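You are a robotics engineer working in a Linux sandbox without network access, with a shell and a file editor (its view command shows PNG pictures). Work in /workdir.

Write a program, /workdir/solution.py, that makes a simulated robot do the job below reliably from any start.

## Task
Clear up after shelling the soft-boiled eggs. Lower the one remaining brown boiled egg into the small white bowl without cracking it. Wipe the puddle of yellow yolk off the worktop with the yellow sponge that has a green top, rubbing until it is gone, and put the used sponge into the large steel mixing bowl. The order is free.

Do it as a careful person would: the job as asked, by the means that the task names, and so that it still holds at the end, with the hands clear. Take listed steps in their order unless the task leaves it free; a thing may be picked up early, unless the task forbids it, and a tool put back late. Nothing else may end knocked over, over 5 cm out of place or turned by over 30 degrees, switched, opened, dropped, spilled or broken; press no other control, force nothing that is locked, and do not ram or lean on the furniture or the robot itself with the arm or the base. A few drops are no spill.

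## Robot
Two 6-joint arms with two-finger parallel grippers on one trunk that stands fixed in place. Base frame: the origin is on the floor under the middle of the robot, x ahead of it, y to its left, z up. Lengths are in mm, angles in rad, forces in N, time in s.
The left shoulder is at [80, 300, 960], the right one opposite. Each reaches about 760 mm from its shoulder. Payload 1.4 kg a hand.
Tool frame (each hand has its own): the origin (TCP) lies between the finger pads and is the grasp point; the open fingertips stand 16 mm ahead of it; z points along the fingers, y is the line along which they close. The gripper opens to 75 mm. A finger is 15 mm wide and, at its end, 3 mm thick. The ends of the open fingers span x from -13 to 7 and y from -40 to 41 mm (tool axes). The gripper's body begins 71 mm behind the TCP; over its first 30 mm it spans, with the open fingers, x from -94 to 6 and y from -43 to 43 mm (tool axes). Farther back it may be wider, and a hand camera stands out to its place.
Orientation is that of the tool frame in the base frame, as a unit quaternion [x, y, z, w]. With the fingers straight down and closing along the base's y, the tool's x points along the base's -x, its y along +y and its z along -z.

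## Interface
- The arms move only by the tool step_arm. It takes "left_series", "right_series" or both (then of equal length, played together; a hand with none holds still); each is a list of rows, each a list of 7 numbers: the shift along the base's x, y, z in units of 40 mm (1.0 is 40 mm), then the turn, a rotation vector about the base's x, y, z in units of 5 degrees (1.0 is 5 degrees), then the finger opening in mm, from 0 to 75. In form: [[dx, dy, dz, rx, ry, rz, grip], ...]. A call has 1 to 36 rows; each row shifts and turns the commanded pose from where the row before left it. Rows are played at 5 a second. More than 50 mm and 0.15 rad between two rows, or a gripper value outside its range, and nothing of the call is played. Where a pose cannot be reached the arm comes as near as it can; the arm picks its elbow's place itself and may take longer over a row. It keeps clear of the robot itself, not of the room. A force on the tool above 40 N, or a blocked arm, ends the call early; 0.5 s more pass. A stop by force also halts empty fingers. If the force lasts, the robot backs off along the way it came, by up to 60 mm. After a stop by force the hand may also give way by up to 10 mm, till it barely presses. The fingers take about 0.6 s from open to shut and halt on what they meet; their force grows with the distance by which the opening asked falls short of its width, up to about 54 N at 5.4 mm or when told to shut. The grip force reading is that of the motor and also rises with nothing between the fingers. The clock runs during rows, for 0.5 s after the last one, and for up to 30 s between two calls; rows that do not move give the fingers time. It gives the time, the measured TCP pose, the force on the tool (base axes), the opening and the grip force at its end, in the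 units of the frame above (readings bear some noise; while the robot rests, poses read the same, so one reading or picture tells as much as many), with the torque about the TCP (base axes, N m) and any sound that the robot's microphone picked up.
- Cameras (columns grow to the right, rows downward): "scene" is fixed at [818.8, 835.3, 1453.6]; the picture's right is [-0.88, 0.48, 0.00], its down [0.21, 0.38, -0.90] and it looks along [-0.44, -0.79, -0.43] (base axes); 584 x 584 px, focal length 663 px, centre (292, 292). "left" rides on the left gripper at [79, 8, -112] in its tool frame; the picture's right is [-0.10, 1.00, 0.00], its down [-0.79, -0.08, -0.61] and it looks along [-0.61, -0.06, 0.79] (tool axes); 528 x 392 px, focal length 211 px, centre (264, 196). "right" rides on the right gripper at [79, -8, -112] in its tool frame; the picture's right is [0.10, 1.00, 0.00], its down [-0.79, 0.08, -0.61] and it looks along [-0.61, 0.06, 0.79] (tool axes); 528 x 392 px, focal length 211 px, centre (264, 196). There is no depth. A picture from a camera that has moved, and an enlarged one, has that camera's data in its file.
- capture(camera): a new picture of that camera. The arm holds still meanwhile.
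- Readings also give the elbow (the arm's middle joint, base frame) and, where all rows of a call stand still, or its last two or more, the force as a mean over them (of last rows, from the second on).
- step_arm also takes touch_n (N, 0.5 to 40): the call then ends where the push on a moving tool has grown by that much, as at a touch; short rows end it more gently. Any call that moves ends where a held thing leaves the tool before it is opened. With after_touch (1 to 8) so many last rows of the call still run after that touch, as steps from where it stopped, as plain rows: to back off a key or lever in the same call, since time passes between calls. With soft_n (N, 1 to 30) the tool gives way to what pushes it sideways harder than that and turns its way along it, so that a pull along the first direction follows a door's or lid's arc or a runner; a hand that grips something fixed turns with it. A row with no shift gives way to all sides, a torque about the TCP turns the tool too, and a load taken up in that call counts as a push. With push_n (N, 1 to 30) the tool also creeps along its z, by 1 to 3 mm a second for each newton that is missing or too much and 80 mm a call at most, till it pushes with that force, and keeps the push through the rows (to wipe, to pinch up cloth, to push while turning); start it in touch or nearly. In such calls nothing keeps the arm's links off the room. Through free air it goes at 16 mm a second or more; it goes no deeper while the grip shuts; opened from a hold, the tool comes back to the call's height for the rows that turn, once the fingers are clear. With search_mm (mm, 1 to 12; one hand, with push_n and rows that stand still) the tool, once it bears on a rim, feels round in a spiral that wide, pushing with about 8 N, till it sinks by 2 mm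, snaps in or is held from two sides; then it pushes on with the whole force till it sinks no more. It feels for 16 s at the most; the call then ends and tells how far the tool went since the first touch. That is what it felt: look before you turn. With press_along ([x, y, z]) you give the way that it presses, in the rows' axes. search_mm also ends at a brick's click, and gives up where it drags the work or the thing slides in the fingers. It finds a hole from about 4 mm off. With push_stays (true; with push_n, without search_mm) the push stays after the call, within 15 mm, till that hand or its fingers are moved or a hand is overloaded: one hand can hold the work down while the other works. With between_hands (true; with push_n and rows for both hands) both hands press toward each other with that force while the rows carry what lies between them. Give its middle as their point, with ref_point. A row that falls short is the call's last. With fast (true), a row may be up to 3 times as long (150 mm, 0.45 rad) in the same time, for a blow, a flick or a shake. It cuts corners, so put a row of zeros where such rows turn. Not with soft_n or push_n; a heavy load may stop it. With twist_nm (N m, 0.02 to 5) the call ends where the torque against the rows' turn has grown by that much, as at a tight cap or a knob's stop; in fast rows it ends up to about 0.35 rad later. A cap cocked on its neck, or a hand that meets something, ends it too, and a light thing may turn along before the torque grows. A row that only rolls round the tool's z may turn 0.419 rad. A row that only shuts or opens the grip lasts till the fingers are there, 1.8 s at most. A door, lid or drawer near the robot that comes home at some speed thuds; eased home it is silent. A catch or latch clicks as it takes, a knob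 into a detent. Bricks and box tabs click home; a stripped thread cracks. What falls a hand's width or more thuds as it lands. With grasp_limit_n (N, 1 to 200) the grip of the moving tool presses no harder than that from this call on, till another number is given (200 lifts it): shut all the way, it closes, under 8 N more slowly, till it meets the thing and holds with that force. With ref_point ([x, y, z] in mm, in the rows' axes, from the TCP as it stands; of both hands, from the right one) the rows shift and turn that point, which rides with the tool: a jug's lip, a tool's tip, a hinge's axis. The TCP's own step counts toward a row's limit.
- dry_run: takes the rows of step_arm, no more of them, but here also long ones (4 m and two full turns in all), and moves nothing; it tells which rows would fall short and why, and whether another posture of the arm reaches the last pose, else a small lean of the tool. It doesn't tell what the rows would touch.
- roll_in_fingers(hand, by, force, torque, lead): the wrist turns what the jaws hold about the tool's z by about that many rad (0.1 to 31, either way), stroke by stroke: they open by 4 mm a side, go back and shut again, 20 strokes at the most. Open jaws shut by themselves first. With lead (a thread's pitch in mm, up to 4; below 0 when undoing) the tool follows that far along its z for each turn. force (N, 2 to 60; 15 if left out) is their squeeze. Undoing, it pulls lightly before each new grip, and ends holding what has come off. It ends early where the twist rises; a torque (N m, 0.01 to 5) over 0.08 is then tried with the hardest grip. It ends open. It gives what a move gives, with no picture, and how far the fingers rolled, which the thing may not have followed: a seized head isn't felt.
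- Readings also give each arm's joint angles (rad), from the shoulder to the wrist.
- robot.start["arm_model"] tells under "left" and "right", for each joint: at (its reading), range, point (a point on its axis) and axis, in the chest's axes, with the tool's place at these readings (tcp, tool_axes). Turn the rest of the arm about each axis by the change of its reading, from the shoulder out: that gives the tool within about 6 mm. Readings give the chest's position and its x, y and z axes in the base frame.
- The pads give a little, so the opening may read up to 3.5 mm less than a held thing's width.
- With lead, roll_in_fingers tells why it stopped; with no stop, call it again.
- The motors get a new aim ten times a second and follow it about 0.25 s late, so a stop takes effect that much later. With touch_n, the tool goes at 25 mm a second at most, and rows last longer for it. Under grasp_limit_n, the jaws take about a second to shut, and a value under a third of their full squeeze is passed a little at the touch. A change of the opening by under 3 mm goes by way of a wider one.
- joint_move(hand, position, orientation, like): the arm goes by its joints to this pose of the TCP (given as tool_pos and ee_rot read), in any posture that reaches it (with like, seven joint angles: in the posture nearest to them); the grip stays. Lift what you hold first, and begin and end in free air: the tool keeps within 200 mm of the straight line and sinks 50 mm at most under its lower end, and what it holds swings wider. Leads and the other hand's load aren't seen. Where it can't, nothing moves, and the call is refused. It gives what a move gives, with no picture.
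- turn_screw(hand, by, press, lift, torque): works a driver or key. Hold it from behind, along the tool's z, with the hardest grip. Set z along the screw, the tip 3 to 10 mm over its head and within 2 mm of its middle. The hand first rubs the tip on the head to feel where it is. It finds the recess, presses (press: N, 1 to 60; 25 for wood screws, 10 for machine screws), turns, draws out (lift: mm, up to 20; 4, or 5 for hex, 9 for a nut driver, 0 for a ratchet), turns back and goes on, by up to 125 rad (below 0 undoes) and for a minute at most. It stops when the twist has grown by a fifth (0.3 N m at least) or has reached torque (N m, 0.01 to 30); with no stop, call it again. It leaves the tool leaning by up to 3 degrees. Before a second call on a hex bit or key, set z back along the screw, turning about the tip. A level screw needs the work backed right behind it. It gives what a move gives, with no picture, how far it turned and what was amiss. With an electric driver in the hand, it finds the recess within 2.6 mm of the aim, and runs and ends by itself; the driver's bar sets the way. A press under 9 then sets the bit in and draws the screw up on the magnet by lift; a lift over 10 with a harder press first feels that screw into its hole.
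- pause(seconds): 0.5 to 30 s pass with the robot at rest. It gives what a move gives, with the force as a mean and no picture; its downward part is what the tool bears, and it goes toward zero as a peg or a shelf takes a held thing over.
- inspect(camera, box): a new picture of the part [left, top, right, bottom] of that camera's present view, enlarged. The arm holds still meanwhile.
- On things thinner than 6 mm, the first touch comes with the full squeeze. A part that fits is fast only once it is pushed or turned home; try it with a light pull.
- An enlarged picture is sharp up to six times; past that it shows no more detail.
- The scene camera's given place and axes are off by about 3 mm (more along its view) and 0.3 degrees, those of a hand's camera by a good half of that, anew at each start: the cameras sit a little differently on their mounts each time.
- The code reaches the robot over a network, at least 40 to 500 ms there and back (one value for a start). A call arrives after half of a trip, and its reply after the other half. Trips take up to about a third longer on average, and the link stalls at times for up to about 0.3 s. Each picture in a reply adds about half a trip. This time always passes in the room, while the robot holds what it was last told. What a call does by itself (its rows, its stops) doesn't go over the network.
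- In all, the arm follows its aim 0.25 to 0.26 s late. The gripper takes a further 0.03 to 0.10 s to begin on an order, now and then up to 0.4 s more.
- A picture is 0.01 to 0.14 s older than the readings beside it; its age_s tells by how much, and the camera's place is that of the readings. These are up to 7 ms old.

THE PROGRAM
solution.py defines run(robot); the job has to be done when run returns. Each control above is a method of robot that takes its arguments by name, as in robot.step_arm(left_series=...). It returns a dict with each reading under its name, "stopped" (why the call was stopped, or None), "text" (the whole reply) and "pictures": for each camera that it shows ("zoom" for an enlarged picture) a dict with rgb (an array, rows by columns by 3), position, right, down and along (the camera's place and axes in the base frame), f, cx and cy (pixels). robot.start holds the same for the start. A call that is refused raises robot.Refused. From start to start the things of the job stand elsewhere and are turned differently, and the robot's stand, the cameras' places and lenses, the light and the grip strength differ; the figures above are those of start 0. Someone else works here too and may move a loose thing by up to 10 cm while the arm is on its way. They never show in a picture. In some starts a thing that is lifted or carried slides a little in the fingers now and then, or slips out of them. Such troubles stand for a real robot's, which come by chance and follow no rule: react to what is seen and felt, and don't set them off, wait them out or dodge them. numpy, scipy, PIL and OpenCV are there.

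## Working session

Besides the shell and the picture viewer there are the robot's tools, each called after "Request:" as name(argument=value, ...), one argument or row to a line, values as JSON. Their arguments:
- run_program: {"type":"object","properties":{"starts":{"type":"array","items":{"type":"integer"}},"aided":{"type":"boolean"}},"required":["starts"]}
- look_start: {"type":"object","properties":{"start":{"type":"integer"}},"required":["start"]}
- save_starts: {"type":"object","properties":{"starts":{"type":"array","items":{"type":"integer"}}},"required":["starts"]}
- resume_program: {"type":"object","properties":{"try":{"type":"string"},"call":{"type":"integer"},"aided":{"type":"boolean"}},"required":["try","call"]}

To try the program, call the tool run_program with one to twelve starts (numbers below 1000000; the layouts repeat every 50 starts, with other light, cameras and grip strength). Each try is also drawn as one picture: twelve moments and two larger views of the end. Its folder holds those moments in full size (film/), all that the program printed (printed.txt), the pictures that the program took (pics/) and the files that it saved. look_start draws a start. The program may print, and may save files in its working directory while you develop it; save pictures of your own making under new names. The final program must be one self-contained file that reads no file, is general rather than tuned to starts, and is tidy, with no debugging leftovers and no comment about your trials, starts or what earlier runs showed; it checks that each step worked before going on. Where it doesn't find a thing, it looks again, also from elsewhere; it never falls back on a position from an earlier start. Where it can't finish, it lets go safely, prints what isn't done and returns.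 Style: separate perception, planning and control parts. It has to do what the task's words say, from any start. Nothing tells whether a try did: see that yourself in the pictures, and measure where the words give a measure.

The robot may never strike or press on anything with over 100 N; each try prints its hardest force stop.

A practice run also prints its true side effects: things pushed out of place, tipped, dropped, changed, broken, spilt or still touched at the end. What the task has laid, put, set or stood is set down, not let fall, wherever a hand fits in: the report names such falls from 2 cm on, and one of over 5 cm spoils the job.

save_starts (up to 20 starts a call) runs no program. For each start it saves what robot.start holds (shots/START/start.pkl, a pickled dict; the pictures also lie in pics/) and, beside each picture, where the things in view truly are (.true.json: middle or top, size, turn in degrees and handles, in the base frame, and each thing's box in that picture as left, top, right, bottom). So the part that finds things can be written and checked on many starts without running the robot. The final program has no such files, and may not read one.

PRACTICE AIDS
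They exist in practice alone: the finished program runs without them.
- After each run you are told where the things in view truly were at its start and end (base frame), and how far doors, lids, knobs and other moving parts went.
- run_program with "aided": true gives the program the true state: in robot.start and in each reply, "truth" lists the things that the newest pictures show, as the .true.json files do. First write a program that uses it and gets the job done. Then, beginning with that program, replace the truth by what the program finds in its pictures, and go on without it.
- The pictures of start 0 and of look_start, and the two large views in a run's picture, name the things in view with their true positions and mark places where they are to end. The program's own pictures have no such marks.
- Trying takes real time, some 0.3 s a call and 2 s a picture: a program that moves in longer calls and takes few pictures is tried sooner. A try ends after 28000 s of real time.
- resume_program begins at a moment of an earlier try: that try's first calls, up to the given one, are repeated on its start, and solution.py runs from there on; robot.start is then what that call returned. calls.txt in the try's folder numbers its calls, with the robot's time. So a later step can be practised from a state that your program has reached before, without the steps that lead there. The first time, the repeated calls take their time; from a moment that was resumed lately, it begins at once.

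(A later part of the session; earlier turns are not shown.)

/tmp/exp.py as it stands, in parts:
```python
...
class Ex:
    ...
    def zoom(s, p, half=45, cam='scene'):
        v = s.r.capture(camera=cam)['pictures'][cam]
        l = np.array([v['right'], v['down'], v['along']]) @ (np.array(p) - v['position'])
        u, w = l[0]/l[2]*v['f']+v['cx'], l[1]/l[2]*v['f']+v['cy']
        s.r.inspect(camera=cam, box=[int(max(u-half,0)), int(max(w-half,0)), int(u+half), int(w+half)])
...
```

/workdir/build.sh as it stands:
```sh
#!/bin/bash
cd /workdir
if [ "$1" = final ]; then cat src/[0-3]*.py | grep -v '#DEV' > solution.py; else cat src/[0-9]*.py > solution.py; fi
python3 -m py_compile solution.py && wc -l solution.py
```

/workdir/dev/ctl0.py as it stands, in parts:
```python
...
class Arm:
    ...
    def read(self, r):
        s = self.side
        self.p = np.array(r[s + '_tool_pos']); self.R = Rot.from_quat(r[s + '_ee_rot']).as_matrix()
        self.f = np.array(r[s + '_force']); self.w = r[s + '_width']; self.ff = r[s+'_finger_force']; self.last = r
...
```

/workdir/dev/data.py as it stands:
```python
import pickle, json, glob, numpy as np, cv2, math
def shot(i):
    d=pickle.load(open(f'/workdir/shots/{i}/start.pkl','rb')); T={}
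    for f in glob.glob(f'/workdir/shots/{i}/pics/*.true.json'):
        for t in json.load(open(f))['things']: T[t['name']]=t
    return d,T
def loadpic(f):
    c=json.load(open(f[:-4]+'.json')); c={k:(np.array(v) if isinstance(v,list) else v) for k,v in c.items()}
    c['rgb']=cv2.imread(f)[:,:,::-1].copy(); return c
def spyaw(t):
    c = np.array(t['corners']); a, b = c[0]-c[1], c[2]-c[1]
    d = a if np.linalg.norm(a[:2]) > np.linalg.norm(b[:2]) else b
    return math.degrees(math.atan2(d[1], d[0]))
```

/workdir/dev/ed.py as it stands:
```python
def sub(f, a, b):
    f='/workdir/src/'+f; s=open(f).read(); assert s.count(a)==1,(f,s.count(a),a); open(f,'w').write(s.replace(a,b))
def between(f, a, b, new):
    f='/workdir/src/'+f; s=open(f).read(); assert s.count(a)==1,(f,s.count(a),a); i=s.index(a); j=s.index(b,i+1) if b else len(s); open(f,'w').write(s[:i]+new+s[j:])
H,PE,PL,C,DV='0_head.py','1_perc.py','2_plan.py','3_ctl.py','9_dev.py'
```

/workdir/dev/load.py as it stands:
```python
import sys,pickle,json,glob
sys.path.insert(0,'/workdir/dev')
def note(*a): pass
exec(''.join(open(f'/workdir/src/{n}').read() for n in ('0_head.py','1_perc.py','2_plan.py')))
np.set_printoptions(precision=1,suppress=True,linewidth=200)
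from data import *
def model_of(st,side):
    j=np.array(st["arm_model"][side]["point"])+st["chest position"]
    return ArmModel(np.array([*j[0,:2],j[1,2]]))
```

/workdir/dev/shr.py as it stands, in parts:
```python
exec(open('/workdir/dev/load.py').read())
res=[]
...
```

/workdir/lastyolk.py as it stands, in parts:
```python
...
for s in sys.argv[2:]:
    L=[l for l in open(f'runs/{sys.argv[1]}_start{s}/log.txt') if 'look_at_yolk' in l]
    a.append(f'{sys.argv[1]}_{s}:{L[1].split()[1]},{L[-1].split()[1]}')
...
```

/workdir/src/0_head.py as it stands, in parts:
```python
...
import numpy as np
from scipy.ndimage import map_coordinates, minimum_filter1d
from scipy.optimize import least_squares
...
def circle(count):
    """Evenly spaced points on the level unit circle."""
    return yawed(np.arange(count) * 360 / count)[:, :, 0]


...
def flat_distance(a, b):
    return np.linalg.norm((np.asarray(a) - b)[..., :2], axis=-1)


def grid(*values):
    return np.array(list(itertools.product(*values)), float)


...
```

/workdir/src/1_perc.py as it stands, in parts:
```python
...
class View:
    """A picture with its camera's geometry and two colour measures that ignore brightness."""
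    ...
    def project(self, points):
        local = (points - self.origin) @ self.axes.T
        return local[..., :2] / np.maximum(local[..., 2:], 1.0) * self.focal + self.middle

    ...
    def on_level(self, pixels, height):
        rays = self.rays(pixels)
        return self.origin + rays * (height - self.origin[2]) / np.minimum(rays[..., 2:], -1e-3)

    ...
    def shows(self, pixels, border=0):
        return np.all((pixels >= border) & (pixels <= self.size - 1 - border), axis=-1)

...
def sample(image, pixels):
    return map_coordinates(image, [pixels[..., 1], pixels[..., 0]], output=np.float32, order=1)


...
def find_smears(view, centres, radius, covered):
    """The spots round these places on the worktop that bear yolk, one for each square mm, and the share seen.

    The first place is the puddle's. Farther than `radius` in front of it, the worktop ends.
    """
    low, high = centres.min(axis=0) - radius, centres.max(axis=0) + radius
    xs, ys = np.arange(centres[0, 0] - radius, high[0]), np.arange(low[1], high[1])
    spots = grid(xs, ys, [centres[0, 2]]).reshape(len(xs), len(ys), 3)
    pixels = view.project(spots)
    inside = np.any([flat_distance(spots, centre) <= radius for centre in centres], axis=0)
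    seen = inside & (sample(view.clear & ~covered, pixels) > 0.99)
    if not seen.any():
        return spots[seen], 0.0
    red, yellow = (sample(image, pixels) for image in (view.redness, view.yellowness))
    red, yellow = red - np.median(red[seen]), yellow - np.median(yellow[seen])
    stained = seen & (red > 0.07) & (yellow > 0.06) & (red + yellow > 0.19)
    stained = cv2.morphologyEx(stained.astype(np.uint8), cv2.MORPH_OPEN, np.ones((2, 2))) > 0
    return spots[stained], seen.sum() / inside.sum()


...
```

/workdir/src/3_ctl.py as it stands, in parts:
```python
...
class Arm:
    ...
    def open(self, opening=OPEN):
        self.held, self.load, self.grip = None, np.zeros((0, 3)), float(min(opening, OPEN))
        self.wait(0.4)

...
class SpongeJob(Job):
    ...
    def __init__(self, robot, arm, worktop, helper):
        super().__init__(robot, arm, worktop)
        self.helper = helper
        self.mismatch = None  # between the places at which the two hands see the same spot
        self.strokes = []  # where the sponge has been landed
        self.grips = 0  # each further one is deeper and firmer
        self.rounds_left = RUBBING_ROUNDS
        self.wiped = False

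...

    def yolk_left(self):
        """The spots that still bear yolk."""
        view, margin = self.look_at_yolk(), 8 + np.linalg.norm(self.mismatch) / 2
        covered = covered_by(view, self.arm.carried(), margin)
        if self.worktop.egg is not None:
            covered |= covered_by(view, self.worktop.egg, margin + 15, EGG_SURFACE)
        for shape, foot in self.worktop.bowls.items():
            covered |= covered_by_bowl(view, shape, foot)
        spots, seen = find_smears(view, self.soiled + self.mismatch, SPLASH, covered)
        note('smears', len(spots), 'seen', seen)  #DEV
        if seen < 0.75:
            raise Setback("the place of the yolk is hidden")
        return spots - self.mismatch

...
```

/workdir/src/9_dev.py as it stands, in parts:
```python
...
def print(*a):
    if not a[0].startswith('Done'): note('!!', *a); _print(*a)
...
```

View /workdir/m.png

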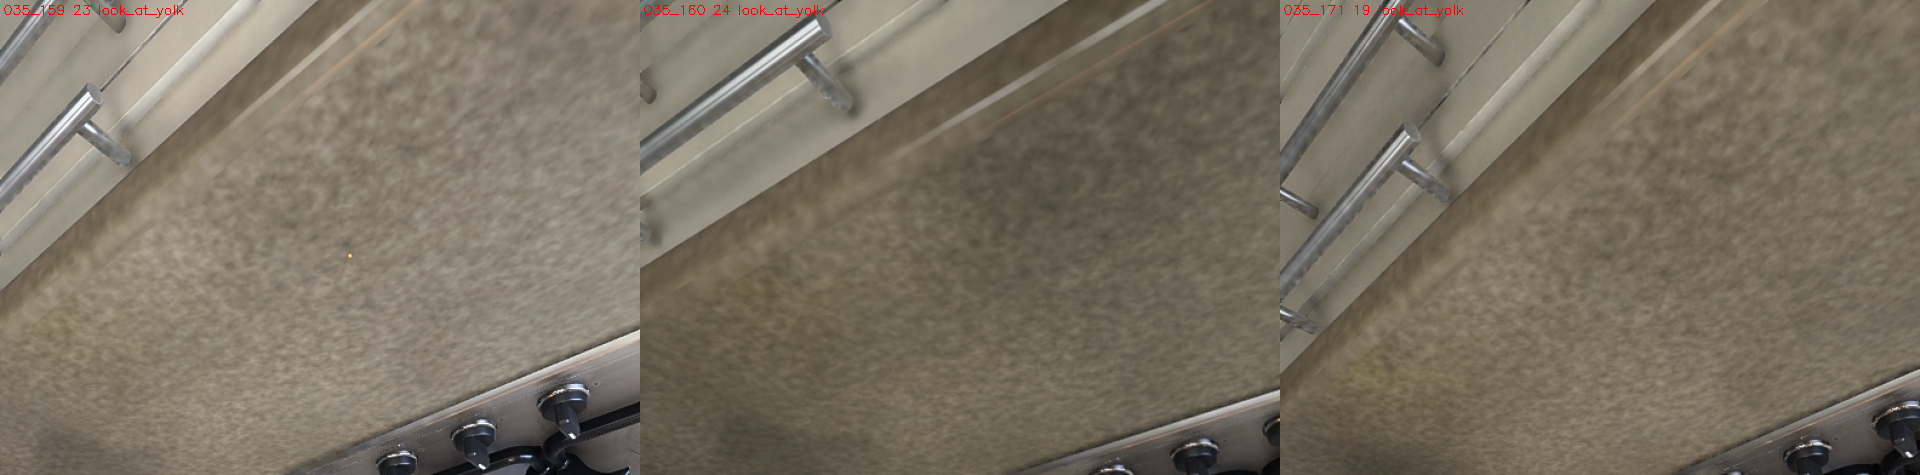

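```bash
cd /workdir && cat > dev/drop.py <<'EOF'
exec(open('/workdir/dev/load.py').read())
import re
out=[]
for d in sorted(glob.glob('/workdir/runs/029_*')+glob.glob('/workdir/runs/03[4-9]_*')):
    L=open(d+'/log.txt').read().split('\n')
    ids=[l.split()[1] for l in L if 'look_at_yolk' in l]
    if not ids: continue
    m=[l for l in L if l.startswith('mismatch')][0]
    c=np.array(re.findall(r'\[(.*?)\]',m)[0].split(),float)
    view=View(pickle.load(open(f'{d}/view{int(ids[-1]):02d}.pkl','rb')))
    xs=np.arange(-100,101.); ys=np.arange(-115,116.)
    spots=(grid(xs,ys,[0])+c).reshape(len(xs),len(ys),3); px=view.project(spots); seen=(flat_distance(spots,c)<115)&view.shows(px)
    red,yel=(sample(im,px) for im in (view.redness,view.yellowness)); red-=np.median(red[seen]); yel-=np.median(yel[seen])
    t=red+yel; pk=(t-cv2.medianBlur((t*200+100).clip(0,255).astype(np.uint8),11)/200+.5)*seen
    i=np.unravel_index(pk.argmax(),pk.shape)
    out.append(f"{d[14:].replace('start','')} pk{pk.max():.2f} (r{red[i]:.2f} y{yel[i]:.2f} n{(pk>0.12).sum()}) max{(t*seen).max():.2f}")
print(' | '.join(out))
EOF
python3 dev/drop.py; python3 - <<'EOF'
import cv2,glob,numpy as np
a=cv2.imread(sorted(glob.glob('/workdir/runs/035_start160/pics/*zoom.png'))[-1]); print(a.shape); s=a.shape[0]/360
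b=cv2.imread(sorted(glob.glob('/workdir/runs/035_start159/pics/*zoom.png'))[-1])
cv2.imwrite('/workdir/m.png',cv2.resize(np.hstack([a[int(137*s)-40:int(137*s)+40,int(190*s)-40:int(190*s)+40],b[int(226*s)-40:int(226*s)+40,int(183*s)-40:int(183*s)+40]]),None,fx=5,fy=5))
EOF
```

```text
029_13 pk0.05 (r0.04 y0.02 n0) max0.07 | 029_27 pk0.04 (r0.03 y0.02 n0) max0.07 | 029_31 pk0.04 (r0.02 y0.02 n0) max0.10 | 029_35 pk0.04 (r0.01 y0.02 n0) max0.10 | 029_36 pk0.06 (r0.04 y0.02 n0) max0.10 | 029_37 pk0.03 (r0.01 y0.02 n0) max0.12 | 029_38 pk0.05 (r0.04 y0.03 n0) max0.11 | 029_74 pk0.04 (r0.02 y0.03 n0) max0.11 | 034_124 pk0.03 (r0.02 y0.03 n0) max0.06 | 034_24 pk0.04 (r0.04 y0.02 n0) max0.10 | 034_50 pk0.04 (r0.02 y0.02 n0) max0.08 | 034_51 pk0.06 (r0.05 y0.02 n0) max0.14 | 034_52 pk0.03 (r0.02 y0.09 n0) max0.12 | 034_53 pk0.04 (r0.02 y0.05 n0) max0.10 | 034_54 pk0.04 (r0.02 y0.02 n0) max0.12 | 034_55 pk0.04 (r0.02 y0.02 n0) max0.14 | 034_56 pk0.06 (r0.05 y0.02 n0) max0.09 | 034_57 pk0.05 (r0.05 y0.01 n0) max0.12 | 034_58 pk0.04 (r0.01 y0.02 n0) max0.08 | 034_63 pk0.04 (r0.01 y0.03 n0) max0.09 | 035_159 pk0.22 (r0.08 y0.14 n11) max0.22 | 035_160 pk0.05 (r0.05 y0.02 n0) max0.11 | 035_161 pk0.04 (r0.01 y0.02 n0) max0.13 | 035_162 pk0.04 (r0.01 y0.02 n0) max0.07 | 035_164 pk0.05 (r0.02 y0.03 n0) max0.15 | 035_165 pk0.04 (r0.03 y0.05 n0) max0.13 | 035_166 pk0.06 (r0.03 y0.04 n0) max0.13 | 035_167 pk0.09 (r0.07 y0.03 n0) max0.11 | 035_168 pk0.05 (r0.03 y0.04 n0) max0.08 | 035_169 pk0.04 (r0.01 y0.02 n0) max0.12 | 035_170 pk0.09 (r0.05 y0.03 n0) max0.09 | 035_171 pk0.04 (r0.01 y0.02 n0) max0.14
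(584, 584, 3)
```

View /workdir/m.png

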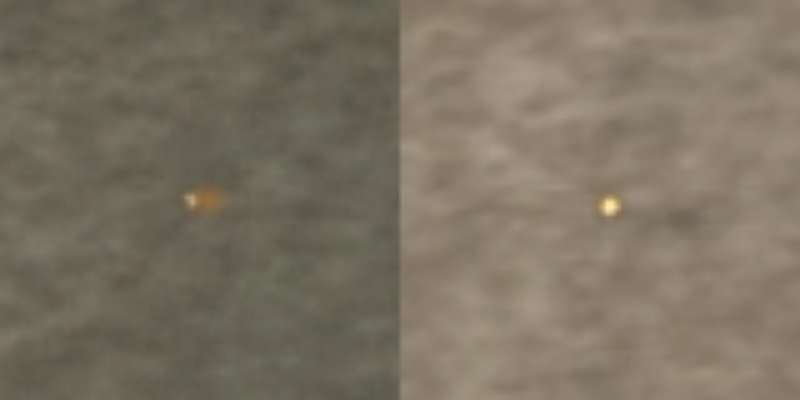

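```bash
cd /workdir && cat > /tmp/t.py <<'EOF'
exec(open('/workdir/dev/load.py').read())
f=sorted(glob.glob('/workdir/runs/035_start160/pics/*zoom.png'))[-1]
j=json.load(open(f[:-4]+'.json')); print({k:v for k,v in j.items()})
EOF
python3 /tmp/t.py; ls runs/035_start160/pics | tail -24 | tr '\n' ' '; sed -n '/^smears 51/,$p' runs/035_start160/log.txt | cut -c1-150 | head -48
```

```text
{'position': [327.0, 886.2, 1487.5], 'right': [-0.9862, -0.1653, 0.0], 'down': [-0.0794, 0.4738, -0.8771], 'along': [0.145, -0.865, -0.4804], 'f': 1900.9, 'cx': 460.7, 'cy': 110.3, 'age_s': 0.051}
090_left.json 090_left.png 091_zoom.json 091_zoom.png 122_left.json 122_left.png 123_zoom.json 123_zoom.png 148_left.json 148_left.png 149_zoom.json 149_zoom.png 166_left.json 166_left.png 167_zoom.json 167_zoom.png 171_right.json 171_right.png 173_right.json 173_right.png 185_right.json 185_right.png 187_zoom.json 187_zoom.png smears 51 seen 1.00
275 r travel<rub 7 [571.4 -15.2 991.9] h35 t47 lag [ 0  2 -4] F2 w39.8 6.0 | [580 -25 955] y36 975.0 tool [ 26 -13  26] 
277 r reach<rub 9 [574.4 -12.2 952.4] h36 t48 lag [ -3   2 -14] F7 w39.8 6.9 | [583 -23 917] y36 936.0 tool [ 26 -13  24] 
279 r shift<touch_down 3 [576.1 -10.7 949.1] h35 t49 lag [ -6  -1 -17] F6 w39.9 7.0 | [584 -22 917] y36 933.0 tool [ 24 -13  21] 
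280 r shift<touch_down 2 [576.3 -10.3 948. ] h36 t49 lag [ -7  -1 -19] F6 w39.9 7.0 | [585 -22 916] y36 933.0 tool [ 24 -14  21] 
281 r shift<touch_down 1 [576.1 -10.2 947.7] h35 t50 lag [ -8  -2 -21] F6 w39.9 6.8 | [585 -22 916] y36 933.0 tool [ 24 -14  21] 
288 r rub<wipe 33 [569.8 -13.2 980.4] h35 t47 lag [ 1  0 -1] F6 w39.8 6.2 | [579 -23 944] y36 963.0 tool [ 25 -13  26] 
290 r rub<wipe 7 [578.5 -15.6 949.8] h35 t49 lag [ -3  -4 -20] F5 w39.8 6.5 | [585 -23 917] y36 934.0 tool [24 -9 22] 
297 r rub<wipe 33 [574.1 -20.  981.4] h35 t47 lag [ 2  1 -2] F3 w39.8 5.6 | [582 -28 945] y36 964.0 tool [ 25 -11  26] 
300 r rub<wipe 8 [571.2  -5.5 949.4] h35 t49 lag [ -5  -1 -20] F4 w39.9 6.7 | [580 -17 917] y35 934.0 tool [ 24 -14  22] 
307 r rub<wipe 33 [565.6  -7.4 982.7] h35 t47 lag [ 1  1 -3] F1 w39.8 6.1 | [574 -16 946] y35 966.0 tool [ 26 -12  26] 
309 r rub<wipe 7 [573.1  -9.  949.8] h35 t49 lag [ -2  -4 -20] F4 w39.9 6.6 | [580 -17 917] y36 934.0 tool [ 24 -10  22] 
316 r rub<wipe 33 [568.6 -13.7 978.6] h35 t47 lag [3 1 1] F5 w39.8 6.3 | [577 -22 942] y35 961.0 tool [ 25 -11  27] 
319 r travel<stand_by 8 [ 557.7 -126.2 1010.2] h35 t46 lag [ 0 -1  6] F4 w39.8 5.8 | [ 563 -129  976] y35 995.0 tool [23 -5 26] 
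renewed aim [ 0.  -1.3  6.1]
  view 23 look_at_yolk offsets [-0.2 -3.7 -1.1  1.2]
  view 24 look_at_yolk offsets [-0.2 -3.7 -1.1  1.2]
smears 0 seen 1.00
324 l travel<park 14 [ 279.2  357.2 1064.7] h15 t16 lag [-2  1 -2] F2 w53.9 0.0 | [540 395 928] y-11  tool [-214  -30  203] 
bowl look 45.00 88.00 41.00 hidden 0.17 steep 0.56 2.84
328 r travel<sight_bowl 15 [ 553.1 -339.7 1091. ] h-4 t41 lag [ 0 -2 -1] F8 w39.8 6.2 | [ 556 -337 1059] y-4 1079.0 tool [19  3 26] 
  view 25 sight_bowl offsets [-0.6  5.3 -0.4 -1.7]
steel bowl 0.35 0.19
  see steel bowl hand [ 600.9 -376.6  911.5] err [ 3.9 -8.6]
set down 0.00 34.00 ahead -16.00 middle 938.32 934.90 gap 14.60 cost 0.97
331 r go_over_bowl<put_into_bowl 9 [ 575.6 -371.5 1080.7] h-8 t35 lag [ 0 -1 -1] F9 w39.8 5.9 | [ 574 -367 1049] y-10 1072.0 tool [20  4 25] 
  view 26 go_over_bowl offsets [-0.6  5.3 -0.4 -1.7]
steel bowl 0.34 0.00
  see steel bowl over [ 603.9 -377.6  910.2] err [ 6.9 -9.6]
335 r reach<set_down 11 [ 584.  -373.3  988.3] h-8 t33 lag [-1 -2  8] F8 w39.8 5.7 | [ 583 -369  958] y-10 982.0 tool [18  4 25] 
337 r reach<set_down 5 [ 586.8 -375.2  969.8] h-8 t33 lag [ 0 -2  5] F5 w39.8 5.7 | [ 586 -372  940] y-10 963.0 tool [17  3 24] 
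338 r reach<set_down 5 [ 588.7 -375.7  956.4] h-8 t34 lag [ 0 -1  1] F2 w39.8 6.3 | [ 589 -372  927] y-10 950.0 tool [16  4 24] 
340 r shift<touch_down 5 [ 590.3 -376.3  950.5] h-8 t35 lag [-5  0 -5] F7 w39.8 6.9 | [ 590 -372  924] y-9 945.0 tool [16  4 21] 
342 r shift<touch_down 4 [ 590.1 -376.4  948.6] h-8 t36 lag [ -7   0 -12] F6 w39.8 6.4 | [ 591 -372  923] y-8 944.0 tool [15  5 21] 
342 r shift<touch_down 1 [ 590.1 -376.3  948. ] h-8 t36 lag [ -7   0 -14] F7 w39.9 6.7 | [ 591 -372  923] y-8 944.0 tool [15  4 20] 
down at [ 1.5 -1.3 -5.1]
344 r shift<set_down 3 [ 590.  -375.9  949.6] h-8 t36 lag [ -5   0 -11] F6 w39.8 6.6 | [ 591 -372  923] y-9 944.0 tool [15  4 22] 
345 r wait<open<set_down 2 [ 589.8 -375.9  949.5] h-8 t36 lag [ -5   0 -11] F3 w73.8 0.0 | [ 593 -371  925] y-6 946.0 tool [12  5 21] 
349 r set_down<put_into_bowl 18 [ 575.9 -372.9 1086.9] h-8 t34 lag [-1  0  1] F11 w73.8 0.0 | [ 593 -371  925] y-6 946.0 tool [ 77   4 143] 
bowl look 45.00 88.00 41.00 hidden 0.12 steep 0.56 2.59
352 r travel<sight_bowl 9 [ 557.5 -371.8 1097.2] h-8 t40 lag [-1  2  4] F13 w73.8 0.2 | [ 593 -371  925] y-6 946.0 tool [ 84   6 154] 
  view 27 sight_bowl offsets [-0.6  5.3 -0.4 -1.7]
steel bowl 0.32 0.25
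  see steel bowl hand [ 578.9 -374.6  901.8] err [-18.1  -6.6]
share in steel bowl 0.15
357 r travel<park 18 [ 280.  -359.6 1063.1] h-15 t15 lag [-3  1  0] F4 w73.8 0.0 | [ 593 -371  925] y-6 946.0 tool [-258   70  213] 
RESULT True True True
```

```bash
cd /workdir && cat > /tmp/t.py <<'EOF'
exec(open('/workdir/dev/load.py').read())
f=sorted(glob.glob('/workdir/runs/035_start160/pics/*zoom.png'))[-1]
j=json.load(open(f[:-4]+'.json')); j['rgb']=cv2.imread(f)[...,::-1]; s=584/360
p=View(j).on_level(np.array([190*s,137*s]),900); print('drop at',p)
ims=[]
for i in (20,22,24):
    v=View(pickle.load(open(f'/workdir/runs/035_start160/view{i}.pkl','rb'))); im=v.rgb[...,::-1].copy()
    cv2.circle(im,tuple(int(a) for a in v.project(p)),45,(0,0,255),1); ims.append(im)
cv2.imwrite('/workdir/m.png',np.hstack(ims))
EOF
python3 /tmp/t.py
```

```text
drop at [568.9 -23.  900. ]
```

View /workdir/m.png

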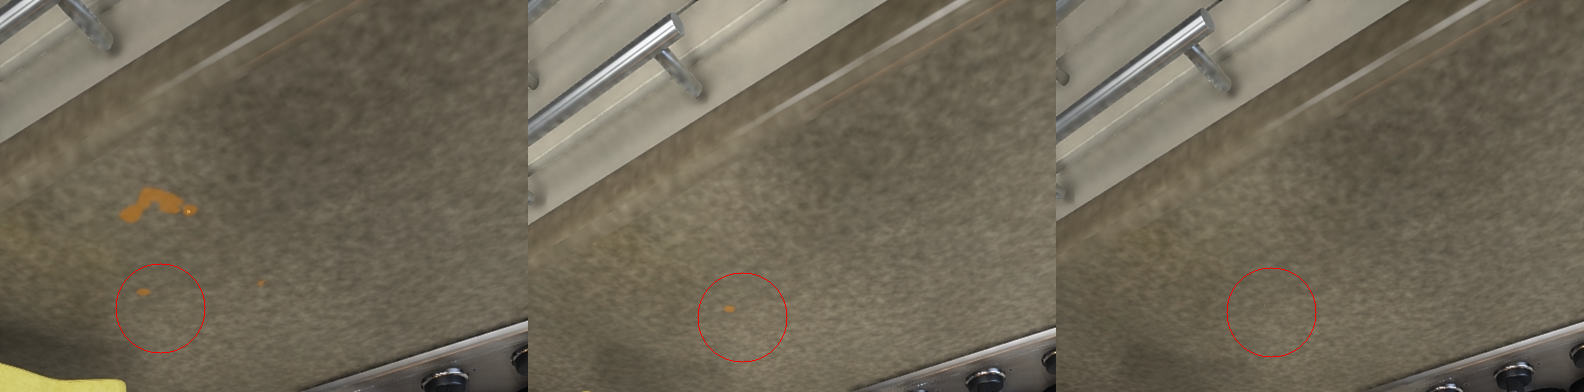

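```bash
cd /workdir && cat > /tmp/e.py <<'EOF'
exec(open('/workdir/dev/ed.py').read())
sub(H,'import map_coordinates, minimum_filter1d','import map_coordinates, median_filter, minimum_filter1d')
sub(PE,'''    stained = seen & (red > 0.07) & (yellow > 0.06) & (red + yellow > 0.19)
    stained = cv2.morphologyEx(stained.astype(np.uint8), cv2.MORPH_OPEN, np.ones((2, 2))) > 0
    return spots[stained], seen.sum() / inside.sum()''','''    tint, yellowish = red + yellow, seen & (yellow > 0.06)
    stains = cv2.morphologyEx((yellowish & (red > 0.07) & (tint > 0.19)).astype(np.uint8), cv2.MORPH_OPEN, np.ones((2, 2)))
    drops = yellowish & (tint - median_filter(tint, 11) > 0.13) & (flat_distance(spots, centres[0]) < 0.9 * radius)
    return spots[(stains > 0) | drops], seen.sum() / inside.sum()''')
EOF
python3 /tmp/e.py && cat > dev/drop2.py <<'EOF'
exec(open('/workdir/dev/load.py').read())
import re
out=[]
for d in sorted(glob.glob('/workdir/runs/02[5-9]_*')+glob.glob('/workdir/runs/03[4-9]_*')):
    L=open(d+'/log.txt').read().split('\n')
    ids=[l.split()[1] for l in L if l.startswith('  view') and ('look_at_yolk' in l or 'yolk_left' in l)]
    m=[l for l in L if l.startswith('mismatch')]
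    if not ids or not m or 'None' in m[0]: continue
    c=np.array(re.findall(r'\[(.*?)\]',m[0])[0].split(),float)
    view=View(pickle.load(open(f'{d}/view{int(ids[-1]):02d}.pkl','rb')))
    s,_=find_smears(view,c[None],100,~view.clear)
    out.append(f"{d[14:].replace('start','')}:{len(s)}")
print(' '.join(out))
EOF
python3 dev/drop2.py; ./build.sh
```

```text
1781 solution.pyTraceback (most recent call last):
  File "/workdir/dev/drop2.py", line 5, in <module>
    L=open(d+'/log.txt').read().split('\n')
      ~~~~^^^^^^^^^^^^^^
FileNotFoundError: [Errno 2] No such file or directory: '/workdir/runs/025_start39/log.txt'
```

```bash
cd /workdir && grep -n 'median_filter' src/*.py && sed -i "s/^    L=open(d+'\/log.txt')/    if not glob.glob(d+'\/log.txt'): continue\n    L=open(d+'\/log.txt')/" dev/drop2.py && python3 dev/drop2.py
```

```text
src/0_head.py:15:from scipy.ndimage import map_coordinates, median_filter, minimum_filter1d
src/1_perc.py:285:    drops = yellowish & (tint - median_filter(tint, 11) > 0.13) & (flat_distance(spots, centres[0]) < 0.9 * radius)
029_13:0 029_27:0 029_31:0 029_35:0 029_36:0 029_37:0 029_38:0 029_74:0 034_124:0 034_24:0 034_50:0 034_51:0 034_52:0 034_53:0 034_54:0 034_55:0 034_56:0 034_57:0 034_58:0 034_63:0 035_159:10 035_160:0 035_161:0 035_162:0 035_164:0 035_165:0 035_166:0 035_167:0 035_168:0 035_169:0 035_170:0 035_171:0
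```

Request:
run_program(
  starts=[222,223,225,226,227,228,229,230,231,232,233,234],
  aided=true,
)

```text
start 222: the program ran to its end; ended at 262 s after 124 calls; force stops 0; side effects: none; picture: runs/036_start222/film.png
truly, at the start (base frame, mm): boiled egg middle [560.0, 187.0, 920.0], turned -70.0 degrees; cereal bowl middle [535.0, 349.0, 934.0], turned 93.0 degrees; sponge middle [517.0, -87.0, 916.0]; steel mixing bowl middle [598.0, -382.0, 950.0], turned 91.0 degrees; back right burner knob middle [769.0, -117.0, 916.0], turned to 0.0 degrees (shut 0.0, open 150.0)
truly, at the end (base frame, mm): boiled egg middle [538.0, 351.0, 928.0], turned -7.0 degrees; cereal bowl middle [535.0, 349.0, 934.0], turned 93.0 degrees; sponge middle [591.0, -384.0, 926.0]; steel mixing bowl middle [598.0, -382.0, 950.0], turned 91.0 degrees
truly, parts that move: back right burner knob turns from 0 (shut) to 150 (open) degrees: 0 at the start, 0 to 0 on the way, 0 at the end; back left burner knob turns from 0 (shut) to 150 (open) degrees: 0 at the start, 0 to 0 on the way, 0 at the end; front left burner knob turns from 0 (shut) to 150 (open) degrees: 0 at the start, 0 to 0 on the way, 0 at the end; middle burner knob turns from 0 (shut) to 150 (open) degrees: 0 at the start, 0 to 0 on the way, 0 at the end; front right burner knob turns from 0 (shut) to 150 (open) degrees: 0 at the start, 0 to 0 on the way, 0 at the end; top narrow unit drawer slides from 0 (shut) to 660 (open) mm: 0 at the start, 0 to 0 on the way, 0 at the end; top wide unit pan drawer slides from 0 (shut) to 660 (open) mm: 0 at the start, 0 to 0 on the way, 0 at the end
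RESULT True True True

start 223: the program ran to its end; ended at 301 s after 131 calls; force stops 0; side effects: none; picture: runs/036_start223/film.png
truly, at the start (base frame, mm): boiled egg middle [510.0, 187.0, 920.0], turned -70.0 degrees; cereal bowl middle [539.0, 388.0, 934.0], turned 110.0 degrees; sponge middle [592.0, -71.0, 916.0]; steel mixing bowl middle [533.0, -318.0, 950.0], turned 102.0 degrees; back left burner knob middle [719.0, 147.0, 916.0], turned to 0.0 degrees (shut 0.0, open 150.0)
truly, at the end (base frame, mm): boiled egg middle [554.0, 394.0, 928.0], turned -1.0 degrees; cereal bowl middle [539.0, 388.0, 934.0], turned 110.0 degrees; sponge middle [529.0, -318.0, 924.0]; steel mixing bowl middle [533.0, -318.0, 950.0], turned 102.0 degrees
truly, parts that move: back left burner knob turns from 0 (shut) to 150 (open) degrees: 0 at the start, 0 to 0 on the way, 0 at the end; front left burner knob turns from 0 (shut) to 150 (open) degrees: 0 at the start, 0 to 0 on the way, 0 at the end; middle burner knob turns from 0 (shut) to 150 (open) degrees: 0 at the start, 0 to 0 on the way, 0 at the end; front right burner knob turns from 0 (shut) to 150 (open) degrees: 0 at the start, 0 to 0 on the way, 0 at the end; back right burner knob turns from 0 (shut) to 150 (open) degrees: 0 at the start, 0 to 0 on the way, 0 at the end; top wide unit pan drawer slides from 0 (shut) to 660 (open) mm: 0 at the start, 0 to 0 on the way, 0 at the end; second narrow unit drawer slides from 0 (shut) to 660 (open) mm: 0 at the start, 0 to 0 on the way, 0 at the end
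RESULT True True True

start 225: the program ran to its end; ended at 422 s after 170 calls; force stops 0; side effects: none; picture: runs/036_start225/film.png
truly, at the start (base frame, mm): boiled egg middle [460.0, 237.0, 920.0], turned -70.0 degrees; cereal bowl middle [514.0, 398.0, 934.0], turned 41.0 degrees; sponge middle [499.0, -54.0, 916.0]; steel mixing bowl middle [476.0, -247.0, 950.0], turned -5.0 degrees; back left burner knob middle [669.0, 197.0, 916.0], turned to 0.0 degrees (shut 0.0, open 150.0); front left burner knob middle [669.0, 131.0, 916.0], turned to 0.0 degrees (shut 0.0, open 150.0); middle burner knob middle [669.0, 65.0, 916.0], turned to 0.0 degrees (shut 0.0, open 150.0)
truly, at the end (base frame, mm): boiled egg middle [528.0, 402.0, 928.0], turned 0.0 degrees; cereal bowl middle [514.0, 398.0, 934.0], turned 41.0 degrees; sponge middle [473.0, -248.0, 924.0]; steel mixing bowl middle [476.0, -247.0, 950.0], turned -5.0 degrees; back left burner knob middle [669.0, 197.0, 916.0], turned to 0.0 degrees (shut 0.0, open 150.0)
truly, parts that move: back left burner knob turns from 0 (shut) to 150 (open) degrees: 0 at the start, 0 to 0 on the way, 0 at the end; front left burner knob turns from 0 (shut) to 150 (open) degrees: 0 at the start, 0 to 0 on the way, 0 at the end; middle burner knob turns from 0 (shut) to 150 (open) degrees: 0 at the start, 0 to 0 on the way, 0 at the end; front right burner knob turns from 0 (shut) to 150 (open) degrees: 0 at the start, 0 to 0 on the way, 0 at the end; back right burner knob turns from 0 (shut) to 150 (open) degrees: 0 at the start, 0 to 0 on the way, 0 at the end; top narrow unit drawer slides from 0 (shut) to 660 (open) mm: 0 at the start, 0 to 0 on the way, 0 at the end; top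 wide unit pan drawer slides from 0 (shut) to 660 (open) mm: 0 at the start, 0 to 0 on the way, 0 at the end
RESULT True True True

start 226: the program ran to its end; ended at 450 s after 192 calls; force stops 0; side effects: none; picture: runs/036_start226/film.png
truly, at the start (base frame, mm): boiled egg middle [560.0, 87.0, 920.0], turned -70.0 degrees; cereal bowl middle [540.0, 270.0, 934.0], turned -91.0 degrees; sponge middle [599.0, -182.0, 916.0]; steel mixing bowl middle [586.0, -397.0, 950.0], turned 10.0 degrees; back right burner knob middle [769.0, -217.0, 916.0], turned to 0.0 degrees (shut 0.0, open 150.0); front right burner knob middle [769.0, -151.0, 916.0], turned to 0.0 degrees (shut 0.0, open 150.0); top wide unit pan drawer middle [786.0, -185.0, 775.0], slid to 0.0 (shut 0.0, open 660.0); middle burner knob middle [769.0, -85.0, 916.0], turned to 0.0 degrees (shut 0.0, open 150.0)
truly, at the end (base frame, mm): boiled egg middle [550.0, 274.0, 928.0], turned -33.0 degrees; cereal bowl middle [540.0, 270.0, 934.0], turned -91.0 degrees; sponge middle [582.0, -394.0, 925.0]; steel mixing bowl middle [586.0, -397.0, 950.0], turned 10.0 degrees
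truly, parts that move: back right burner knob turns from 0 (shut) to 150 (open) degrees: 0 at the start, 0 to 0 on the way, 0 at the end; front right burner knob turns from 0 (shut) to 150 (open) degrees: 0 at the start, 0 to 0 on the way, 0 at the end; top wide unit pan drawer slides from 0 (shut) to 660 (open) mm: 0 at the start, 0 to 0 on the way, 0 at the end; middle burner knob turns from 0 (shut) to 150 (open) degrees: 0 at the start, 0 to 0 on the way, 0 at the end; back left burner knob turns from 0 (shut) to 150 (open) degrees: 0 at the start, 0 to 0 on the way, 0 at the end; front left burner knob turns from 0 (shut) to 150 (open) degrees: 0 at the start, 0 to 0 on the way, 0 at the end; second narrow unit drawer slides from 0 (shut) to 660 (open) mm: 0 at the start, 0 to 0 on the way, 0 at the end
Setback: the fingers did not close on the sponge
RESULT True True True

start 227: the program ran to its end; ended at 308 s after 134 calls; force stops 0; side effects: none; picture: runs/036_start227/film.png
truly, at the start (base frame, mm): boiled egg middle [410.0, 137.0, 920.0], turned -70.0 degrees; cereal bowl middle [382.0, 296.0, 934.0], turned 108.0 degrees; sponge middle [363.0, -145.0, 916.0]; steel mixing bowl middle [485.0, -379.0, 950.0], turned 89.0 degrees; back left burner knob middle [619.0, 97.0, 916.0], turned to 0.0 degrees (shut 0.0, open 150.0); front left burner knob middle [619.0, 31.0, 916.0], turned to 0.0 degrees (shut 0.0, open 150.0); top narrow unit drawer middle [640.0, 425.0, 778.0], slid to 0.0 (shut 0.0, open 660.0); striped tea towel middle [716.0, 430.0, 911.0], its own corners [[588.0, 514.0, 903.0], [583.0, 498.0, 908.0], [586.0, 495.0, 915.0], [601.0, 512.0, 917.0]], 27% lying open
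truly, at the end (base frame, mm): boiled egg middle [391.0, 298.0, 928.0], turned -6.0 degrees; cereal bowl middle [382.0, 296.0, 934.0], turned 108.0 degrees; sponge middle [481.0, -378.0, 925.0]; steel mixing bowl middle [485.0, -379.0, 950.0], turned 89.0 degrees; back right burner knob middle [619.0, -167.0, 916.0], turned to 0.0 degrees (shut 0.0, open 150.0); front right burner knob middle [619.0, -101.0, 916.0], turned to 0.0 degrees (shut 0.0, open 150.0)
truly, parts that move: back left burner knob turns from 0 (shut) to 150 (open) degrees: 0 at the start, 0 to 0 on the way, 0 at the end; front left burner knob turns from 0 (shut) to 150 (open) degrees: 0 at the start, 0 to 0 on the way, 0 at the end; top narrow unit drawer slides from 0 (shut) to 660 (open) mm: 0 at the start, 0 to 0 on the way, 0 at the end; back right burner knob turns from 0 (shut) to 150 (open) degrees: 0 at the start, 0 to 0 on the way, 0 at the end; front right burner knob turns from 0 (shut) to 150 (open) degrees: 0 at the start, 0 to 0 on the way, 0 at the end; middle burner knob turns from 0 (shut) to 150 (open) degrees: 0 at the start, 0 to 0 on the way, 0 at the end; top wide unit pan drawer slides from 0 (shut) to 660 (open) mm: 0 at the start, 0 to 0 on the way, 0 at the end; second narrow unit drawer slides from 0 (shut) to 660 (open) mm: 0 at the start, 0 to 0 on the way, 0 at the end
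RESULT True True True

start 228: the program ran to its end; ended at 376 s after 153 calls; force stops 0; side effects: none; picture: runs/036_start228/film.png
truly, at the start (base frame, mm): boiled egg middle [460.0, 187.0, 920.0], turned -70.0 degrees; cereal bowl middle [512.0, 402.0, 934.0], turned -160.0 degrees; sponge middle [498.0, -76.0, 916.0]; steel mixing bowl middle [518.0, -327.0, 950.0], turned 83.0 degrees; back left burner knob middle [669.0, 147.0, 916.0], turned to 0.0 degrees (shut 0.0, open 150.0); back right burner knob middle [669.0, -117.0, 916.0], turned to 0.0 degrees (shut 0.0, open 150.0); front left burner knob middle [669.0, 81.0, 916.0], turned to 0.0 degrees (shut 0.0, open 150.0); top narrow unit drawer middle [690.0, 475.0, 778.0], slid to 0.0 (shut 0.0, open 660.0); front right burner knob middle [669.0, -51.0, 916.0], turned to 0.0 degrees (shut 0.0, open 150.0); top wide unit pan drawer middle [686.0, -85.0, 775.0], slid to 0.0 (shut 0.0, open 660.0)
truly, at the end (base frame, mm): boiled egg middle [522.0, 410.0, 928.0], turned 6.0 degrees; cereal bowl middle [512.0, 402.0, 934.0], turned -160.0 degrees; sponge middle [515.0, -327.0, 924.0]; steel mixing bowl middle [518.0, -327.0, 950.0], turned 83.0 degrees
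truly, parts that move: back left burner knob turns from 0 (shut) to 150 (open) degrees: 0 at the start, 0 to 0 on the way, 0 at the end; back right burner knob turns from 0 (shut) to 150 (open) degrees: 0 at the start, 0 to 0 on the way, 0 at the end; front left burner knob turns from 0 (shut) to 150 (open) degrees: 0 at the start, 0 to 0 on the way, 0 at the end; top narrow unit drawer slides from 0 (shut) to 660 (open) mm: 0 at the start, 0 to 0 on the way, 0 at the end; front right burner knob turns from 0 (shut) to 150 (open) degrees: 0 at the start, 0 to 0 on the way, 0 at the end; top wide unit pan drawer slides from 0 (shut) to 660 (open) mm: 0 at the start, 0 to 0 on the way, 0 at the end; middle burner knob turns from 0 (shut) to 150 (open) degrees: 0 at the start, 0 to 0 on the way, 0 at the end
RESULT True True True

start 229: the program ran to its end; ended at 314 s after 131 calls; force stops 0; side effects: none; picture: runs/036_start229/film.png
truly, at the start (base frame, mm): boiled egg middle [460.0, 187.0, 920.0], turned -70.0 degrees; cereal bowl middle [484.0, 393.0, 934.0], turned -22.0 degrees; sponge middle [512.0, -80.0, 916.0]; steel mixing bowl middle [489.0, -382.0, 950.0], turned 88.0 degrees; back right burner knob middle [669.0, -117.0, 916.0], turned to 0.0 degrees (shut 0.0, open 150.0); back left burner knob middle [669.0, 147.0, 916.0], turned to 0.0 degrees (shut 0.0, open 150.0); front right burner knob middle [669.0, -51.0, 916.0], turned to 0.0 degrees (shut 0.0, open 150.0); front left burner knob middle [669.0, 81.0, 916.0], turned to 0.0 degrees (shut 0.0, open 150.0); top wide unit pan drawer middle [686.0, -85.0, 775.0], slid to 0.0 (shut 0.0, open 660.0); top narrow unit drawer middle [690.0, 475.0, 778.0], slid to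 0.0 (shut 0.0, open 660.0)
truly, at the end (base frame, mm): boiled egg middle [498.0, 383.0, 928.0], turned 87.0 degrees; cereal bowl middle [484.0, 393.0, 934.0], turned -22.0 degrees; sponge middle [491.0, -383.0, 925.0]; steel mixing bowl middle [490.0, -382.0, 950.0], turned 88.0 degrees
truly, parts that move: back right burner knob turns from 0 (shut) to 150 (open) degrees: 0 at the start, 0 to 0 on the way, 0 at the end; back left burner knob turns from 0 (shut) to 150 (open) degrees: 0 at the start, 0 to 0 on the way, 0 at the end; front right burner knob turns from 0 (shut) to 150 (open) degrees: 0 at the start, 0 to 0 on the way, 0 at the end; front left burner knob turns from 0 (shut) to 150 (open) degrees: 0 at the start, 0 to 0 on the way, 0 at the end; top wide unit pan drawer slides from 0 (shut) to 660 (open) mm: 0 at the start, 0 to 0 on the way, 0 at the end; top narrow unit drawer slides from 0 (shut) to 660 (open) mm: 0 at the start, 0 to 0 on the way, 0 at the end; middle burner knob turns from 0 (shut) to 150 (open) degrees: 0 at the start, 0 to 0 on the way, 0 at the end; second narrow unit drawer slides from 0 (shut) to 660 (open) mm: 0 at the start, 0 to 0 on the way, 0 at the end
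RESULT True True True

start 230: the program ran to its end; ended at 235 s after 99 calls; force stops 0; side effects: none; picture: runs/036_start230/film.png
truly, at the start (base frame, mm): boiled egg middle [560.0, 187.0, 920.0], turned -70.0 degrees; cereal bowl middle [606.0, 353.0, 934.0], turned -49.0 degrees; sponge middle [551.0, -84.0, 916.0]; steel mixing bowl middle [548.0, -372.0, 950.0], turned -175.0 degrees; back left burner knob middle [769.0, 147.0, 916.0], turned to 0.0 degrees (shut 0.0, open 150.0); front left burner knob middle [769.0, 81.0, 916.0], turned to 0.0 degrees (shut 0.0, open 150.0); top narrow unit drawer middle [790.0, 475.0, 778.0], slid to 0.0 (shut 0.0, open 660.0)
truly, at the end (base frame, mm): boiled egg middle [616.0, 356.0, 928.0], turned 2.0 degrees; cereal bowl middle [606.0, 353.0, 934.0], turned -49.0 degrees; sponge middle [544.0, -376.0, 925.0]; steel mixing bowl middle [548.0, -372.0, 950.0], turned -175.0 degrees
truly, parts that move: back left burner knob turns from 0 (shut) to 150 (open) degrees: 0 at the start, 0 to 0 on the way, 0 at the end; front left burner knob turns from 0 (shut) to 150 (open) degrees: 0 at the start, 0 to 0 on the way, 0 at the end; top narrow unit drawer slides from 0 (shut) to 660 (open) mm: 0 at the start, 0 to 0 on the way, 0 at the end; middle burner knob turns from 0 (shut) to 150 (open) degrees: 0 at the start, 0 to 0 on the way, 0 at the end; front right burner knob turns from 0 (shut) to 150 (open) degrees: 0 at the start, 0 to 0 on the way, 0 at the end; back right burner knob turns from 0 (shut) to 150 (open) degrees: 0 at the start, 0 to 0 on the way, 0 at the end; top wide unit pan drawer slides from 0 (shut) to 660 (open) mm: 0 at the start, 0 to 0 on the way, 0 at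 the end; second narrow unit drawer slides from 0 (shut) to 660 (open) mm: 0 at the start, 0 to 0 on the way, 0 at the end
RESULT True True True

start 231: the program ran to its end; ended at 385 s after 165 calls; force stops 0; side effects: none; picture: runs/036_start231/film.png
truly, at the start (base frame, mm): boiled egg middle [560.0, 87.0, 920.0], turned -70.0 degrees; cereal bowl middle [564.0, 289.0, 934.0], turned 131.0 degrees; sponge middle [639.0, -176.0, 916.0]; steel mixing bowl middle [562.0, -465.0, 950.0], turned -152.0 degrees; back right burner knob middle [769.0, -217.0, 916.0], turned to 0.0 degrees (shut 0.0, open 150.0); front right burner knob middle [769.0, -151.0, 916.0], turned to 0.0 degrees (shut 0.0, open 150.0); top wide unit pan drawer middle [786.0, -185.0, 775.0], slid to 0.0 (shut 0.0, open 660.0); middle burner knob middle [769.0, -85.0, 916.0], turned to 0.0 degrees (shut 0.0, open 150.0)
truly, at the end (base frame, mm): boiled egg middle [568.0, 305.0, 928.0], turned -92.0 degrees; cereal bowl middle [564.0, 289.0, 934.0], turned 131.0 degrees; sponge middle [557.0, -464.0, 925.0]; steel mixing bowl middle [562.0, -465.0, 950.0], turned -152.0 degrees
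truly, parts that move: back right burner knob turns from 0 (shut) to 150 (open) degrees: 0 at the start, 0 to 0 on the way, 0 at the end; front right burner knob turns from 0 (shut) to 150 (open) degrees: 0 at the start, 0 to 0 on the way, 0 at the end; top wide unit pan drawer slides from 0 (shut) to 660 (open) mm: 0 at the start, 0 to 0 on the way, 0 at the end; middle burner knob turns from 0 (shut) to 150 (open) degrees: 0 at the start, 0 to 0 on the way, 0 at the end; back left burner knob turns from 0 (shut) to 150 (open) degrees: 0 at the start, 0 to 0 on the way, 0 at the end; front left burner knob turns from 0 (shut) to 150 (open) degrees: 0 at the start, 0 to 0 on the way, 0 at the end; top narrow unit drawer slides from 0 (shut) to 660 (open) mm: 0 at the start, 0 to 0 on the way, 0 at the end; second narrow unit drawer slides from 0 (shut) to 660 (open) mm: 0 at the start, 0 to 0 on the way, 0 at the end
RESULT True True True

start 232: the program ran to its end; ended at 187 s after 94 calls; force stops 0; side effects: none; picture: runs/036_start232/film.png
truly, at the start (base frame, mm): boiled egg middle [460.0, 87.0, 920.0], turned -70.0 degrees; cereal bowl middle [542.0, 320.0, 934.0], turned -169.0 degrees; sponge middle [492.0, -182.0, 916.0]; steel mixing bowl middle [477.0, -399.0, 950.0], turned 88.0 degrees; back right burner knob middle [669.0, -217.0, 916.0], turned to 0.0 degrees (shut 0.0, open 150.0); front right burner knob middle [669.0, -151.0, 916.0], turned to 0.0 degrees (shut 0.0, open 150.0); top narrow unit drawer middle [690.0, 375.0, 778.0], slid to 0.0 (shut 0.0, open 660.0); middle burner knob middle [669.0, -85.0, 916.0], turned to 0.0 degrees (shut 0.0, open 150.0); top wide unit pan drawer middle [686.0, -185.0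, 775.0], slid to 0.0 (shut 0.0, open 660.0); front left burner knob middle [669.0, -19.0, 916.0], turned to 0.0 degrees (shut 0.0, open 150.0); back left burner knob middle [669.0, 47.0, 916.0], turned to 0.0 degrees (shut 0.0, open 150.0)
truly, at the end (base frame, mm): boiled egg middle [550.0, 322.0, 928.0], turned -2.0 degrees; cereal bowl middle [542.0, 320.0, 934.0], turned -169.0 degrees; sponge middle [474.0, -399.0, 924.0]; steel mixing bowl middle [477.0, -399.0, 950.0], turned 88.0 degrees; back right burner knob middle [669.0, -217.0, 916.0], turned to 0.0 degrees (shut 0.0, open 150.0)
truly, parts that move: back right burner knob turns from 0 (shut) to 150 (open) degrees: 0 at the start, 0 to 0 on the way, 0 at the end; front right burner knob turns from 0 (shut) to 150 (open) degrees: 0 at the start, 0 to 0 on the way, 0 at the end; top narrow unit drawer slides from 0 (shut) to 660 (open) mm: 0 at the start, 0 to 0 on the way, 0 at the end; middle burner knob turns from 0 (shut) to 150 (open) degrees: 0 at the start, 0 to 0 on the way, 0 at the end; top wide unit pan drawer slides from 0 (shut) to 660 (open) mm: 0 at the start, 0 to 0 on the way, 0 at the end; front left burner knob turns from 0 (shut) to 150 (open) degrees: 0 at the start, 0 to 0 on the way, 0 at the end; back left burner knob turns from 0 (shut) to 150 (open) degrees: 0 at the start, 0 to 0 on the way, 0 at the end; second narrow unit drawer slides from 0 (shut) to 660 (open) mm: 0 at the start, 0 to 0 on the way, 0 at the end
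RESULT True True True

start 233: the program ran to its end; ended at 233 s after 114 calls; force stops 0; side effects: none; picture: runs/036_start233/film.png
truly, at the start (base frame, mm): boiled egg middle [610.0, 137.0, 920.0], turned -70.0 degrees; cereal bowl middle [621.0, 355.0, 934.0], turned -111.0 degrees; sponge middle [540.0, -127.0, 916.0]; steel mixing bowl middle [662.0, -338.0, 950.0], turned 3.0 degrees; back right burner knob middle [819.0, -167.0, 916.0], turned to 0.0 degrees (shut 0.0, open 150.0)
truly, at the end (base frame, mm): boiled egg middle [629.0, 357.0, 928.0], turned -12.0 degrees; cereal bowl middle [621.0, 355.0, 934.0], turned -111.0 degrees; sponge middle [658.0, -338.0, 925.0]; steel mixing bowl middle [662.0, -338.0, 950.0], turned 3.0 degrees
truly, parts that move: back right burner knob turns from 0 (shut) to 150 (open) degrees: 0 at the start, 0 to 0 on the way, 0 at the end; back left burner knob turns from 0 (shut) to 150 (open) degrees: 0 at the start, 0 to 0 on the way, 0 at the end; front left burner knob turns from 0 (shut) to 150 (open) degrees: 0 at the start, 0 to 0 on the way, 0 at the end; middle burner knob turns from 0 (shut) to 150 (open) degrees: 0 at the start, 0 to 0 on the way, 0 at the end; front right burner knob turns from 0 (shut) to 150 (open) degrees: 0 at the start, 0 to 0 on the way, 0 at the end; top wide unit pan drawer slides from 0 (shut) to 660 (open) mm: 0 at the start, 0 to 0 on the way, 0 at the end; second narrow unit drawer slides from 0 (shut) to 660 (open) mm: 0 at the start, 0 to 0 on the way, 0 at the end
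RESULT True True True

start 234: the program ran to its end; ended at 257 s after 105 calls; force stops 0; side effects: none; picture: runs/036_start234/film.png
truly, at the start (base frame, mm): boiled egg middle [560.0, 187.0, 920.0], turned -70.0 degrees; cereal bowl middle [613.0, 434.0, 934.0], turned -76.0 degrees; sponge middle [533.0, -64.0, 916.0]; steel mixing bowl middle [576.0, -402.0, 950.0], turned -63.0 degrees; back left burner knob middle [769.0, 147.0, 916.0], turned to 0.0 degrees (shut 0.0, open 150.0); back right burner knob middle [769.0, -117.0, 916.0], turned to 0.0 degrees (shut 0.0, open 150.0); front left burner knob middle [769.0, 81.0, 916.0], turned to 0.0 degrees (shut 0.0, open 150.0); front right burner knob middle [769.0, -51.0, 916.0], turned to 0.0 degrees (shut 0.0, open 150.0); top narrow unit drawer middle [790.0, 475.0, 778.0], slid to 0.0 (shut 0.0, open 660.0)
truly, at the end (base frame, mm): boiled egg middle [629.0, 442.0, 929.0], turned 0.0 degrees; cereal bowl middle [613.0, 434.0, 934.0], turned -76.0 degrees; sponge middle [571.0, -402.0, 925.0]; steel mixing bowl middle [576.0, -402.0, 950.0], turned -63.0 degrees
truly, parts that move: back left burner knob turns from 0 (shut) to 150 (open) degrees: 0 at the start, 0 to 0 on the way, 0 at the end; back right burner knob turns from 0 (shut) to 150 (open) degrees: 0 at the start, 0 to 0 on the way, 0 at the end; front left burner knob turns from 0 (shut) to 150 (open) degrees: 0 at the start, 0 to 0 on the way, 0 at the end; front right burner knob turns from 0 (shut) to 150 (open) degrees: 0 at the start, 0 to 0 on the way, 0 at the end; top narrow unit drawer slides from 0 (shut) to 660 (open) mm: 0 at the start, 0 to 0 on the way, 0 at the end; middle burner knob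 turns from 0 (shut) to 150 (open) degrees: 0 at the start, 0 to 0 on the way, 0 at the end; top wide unit pan drawer slides from 0 (shut) to 660 (open) mm: 0 at the start, 0 to 0 on the way, 0 at the end
RESULT True True True
```

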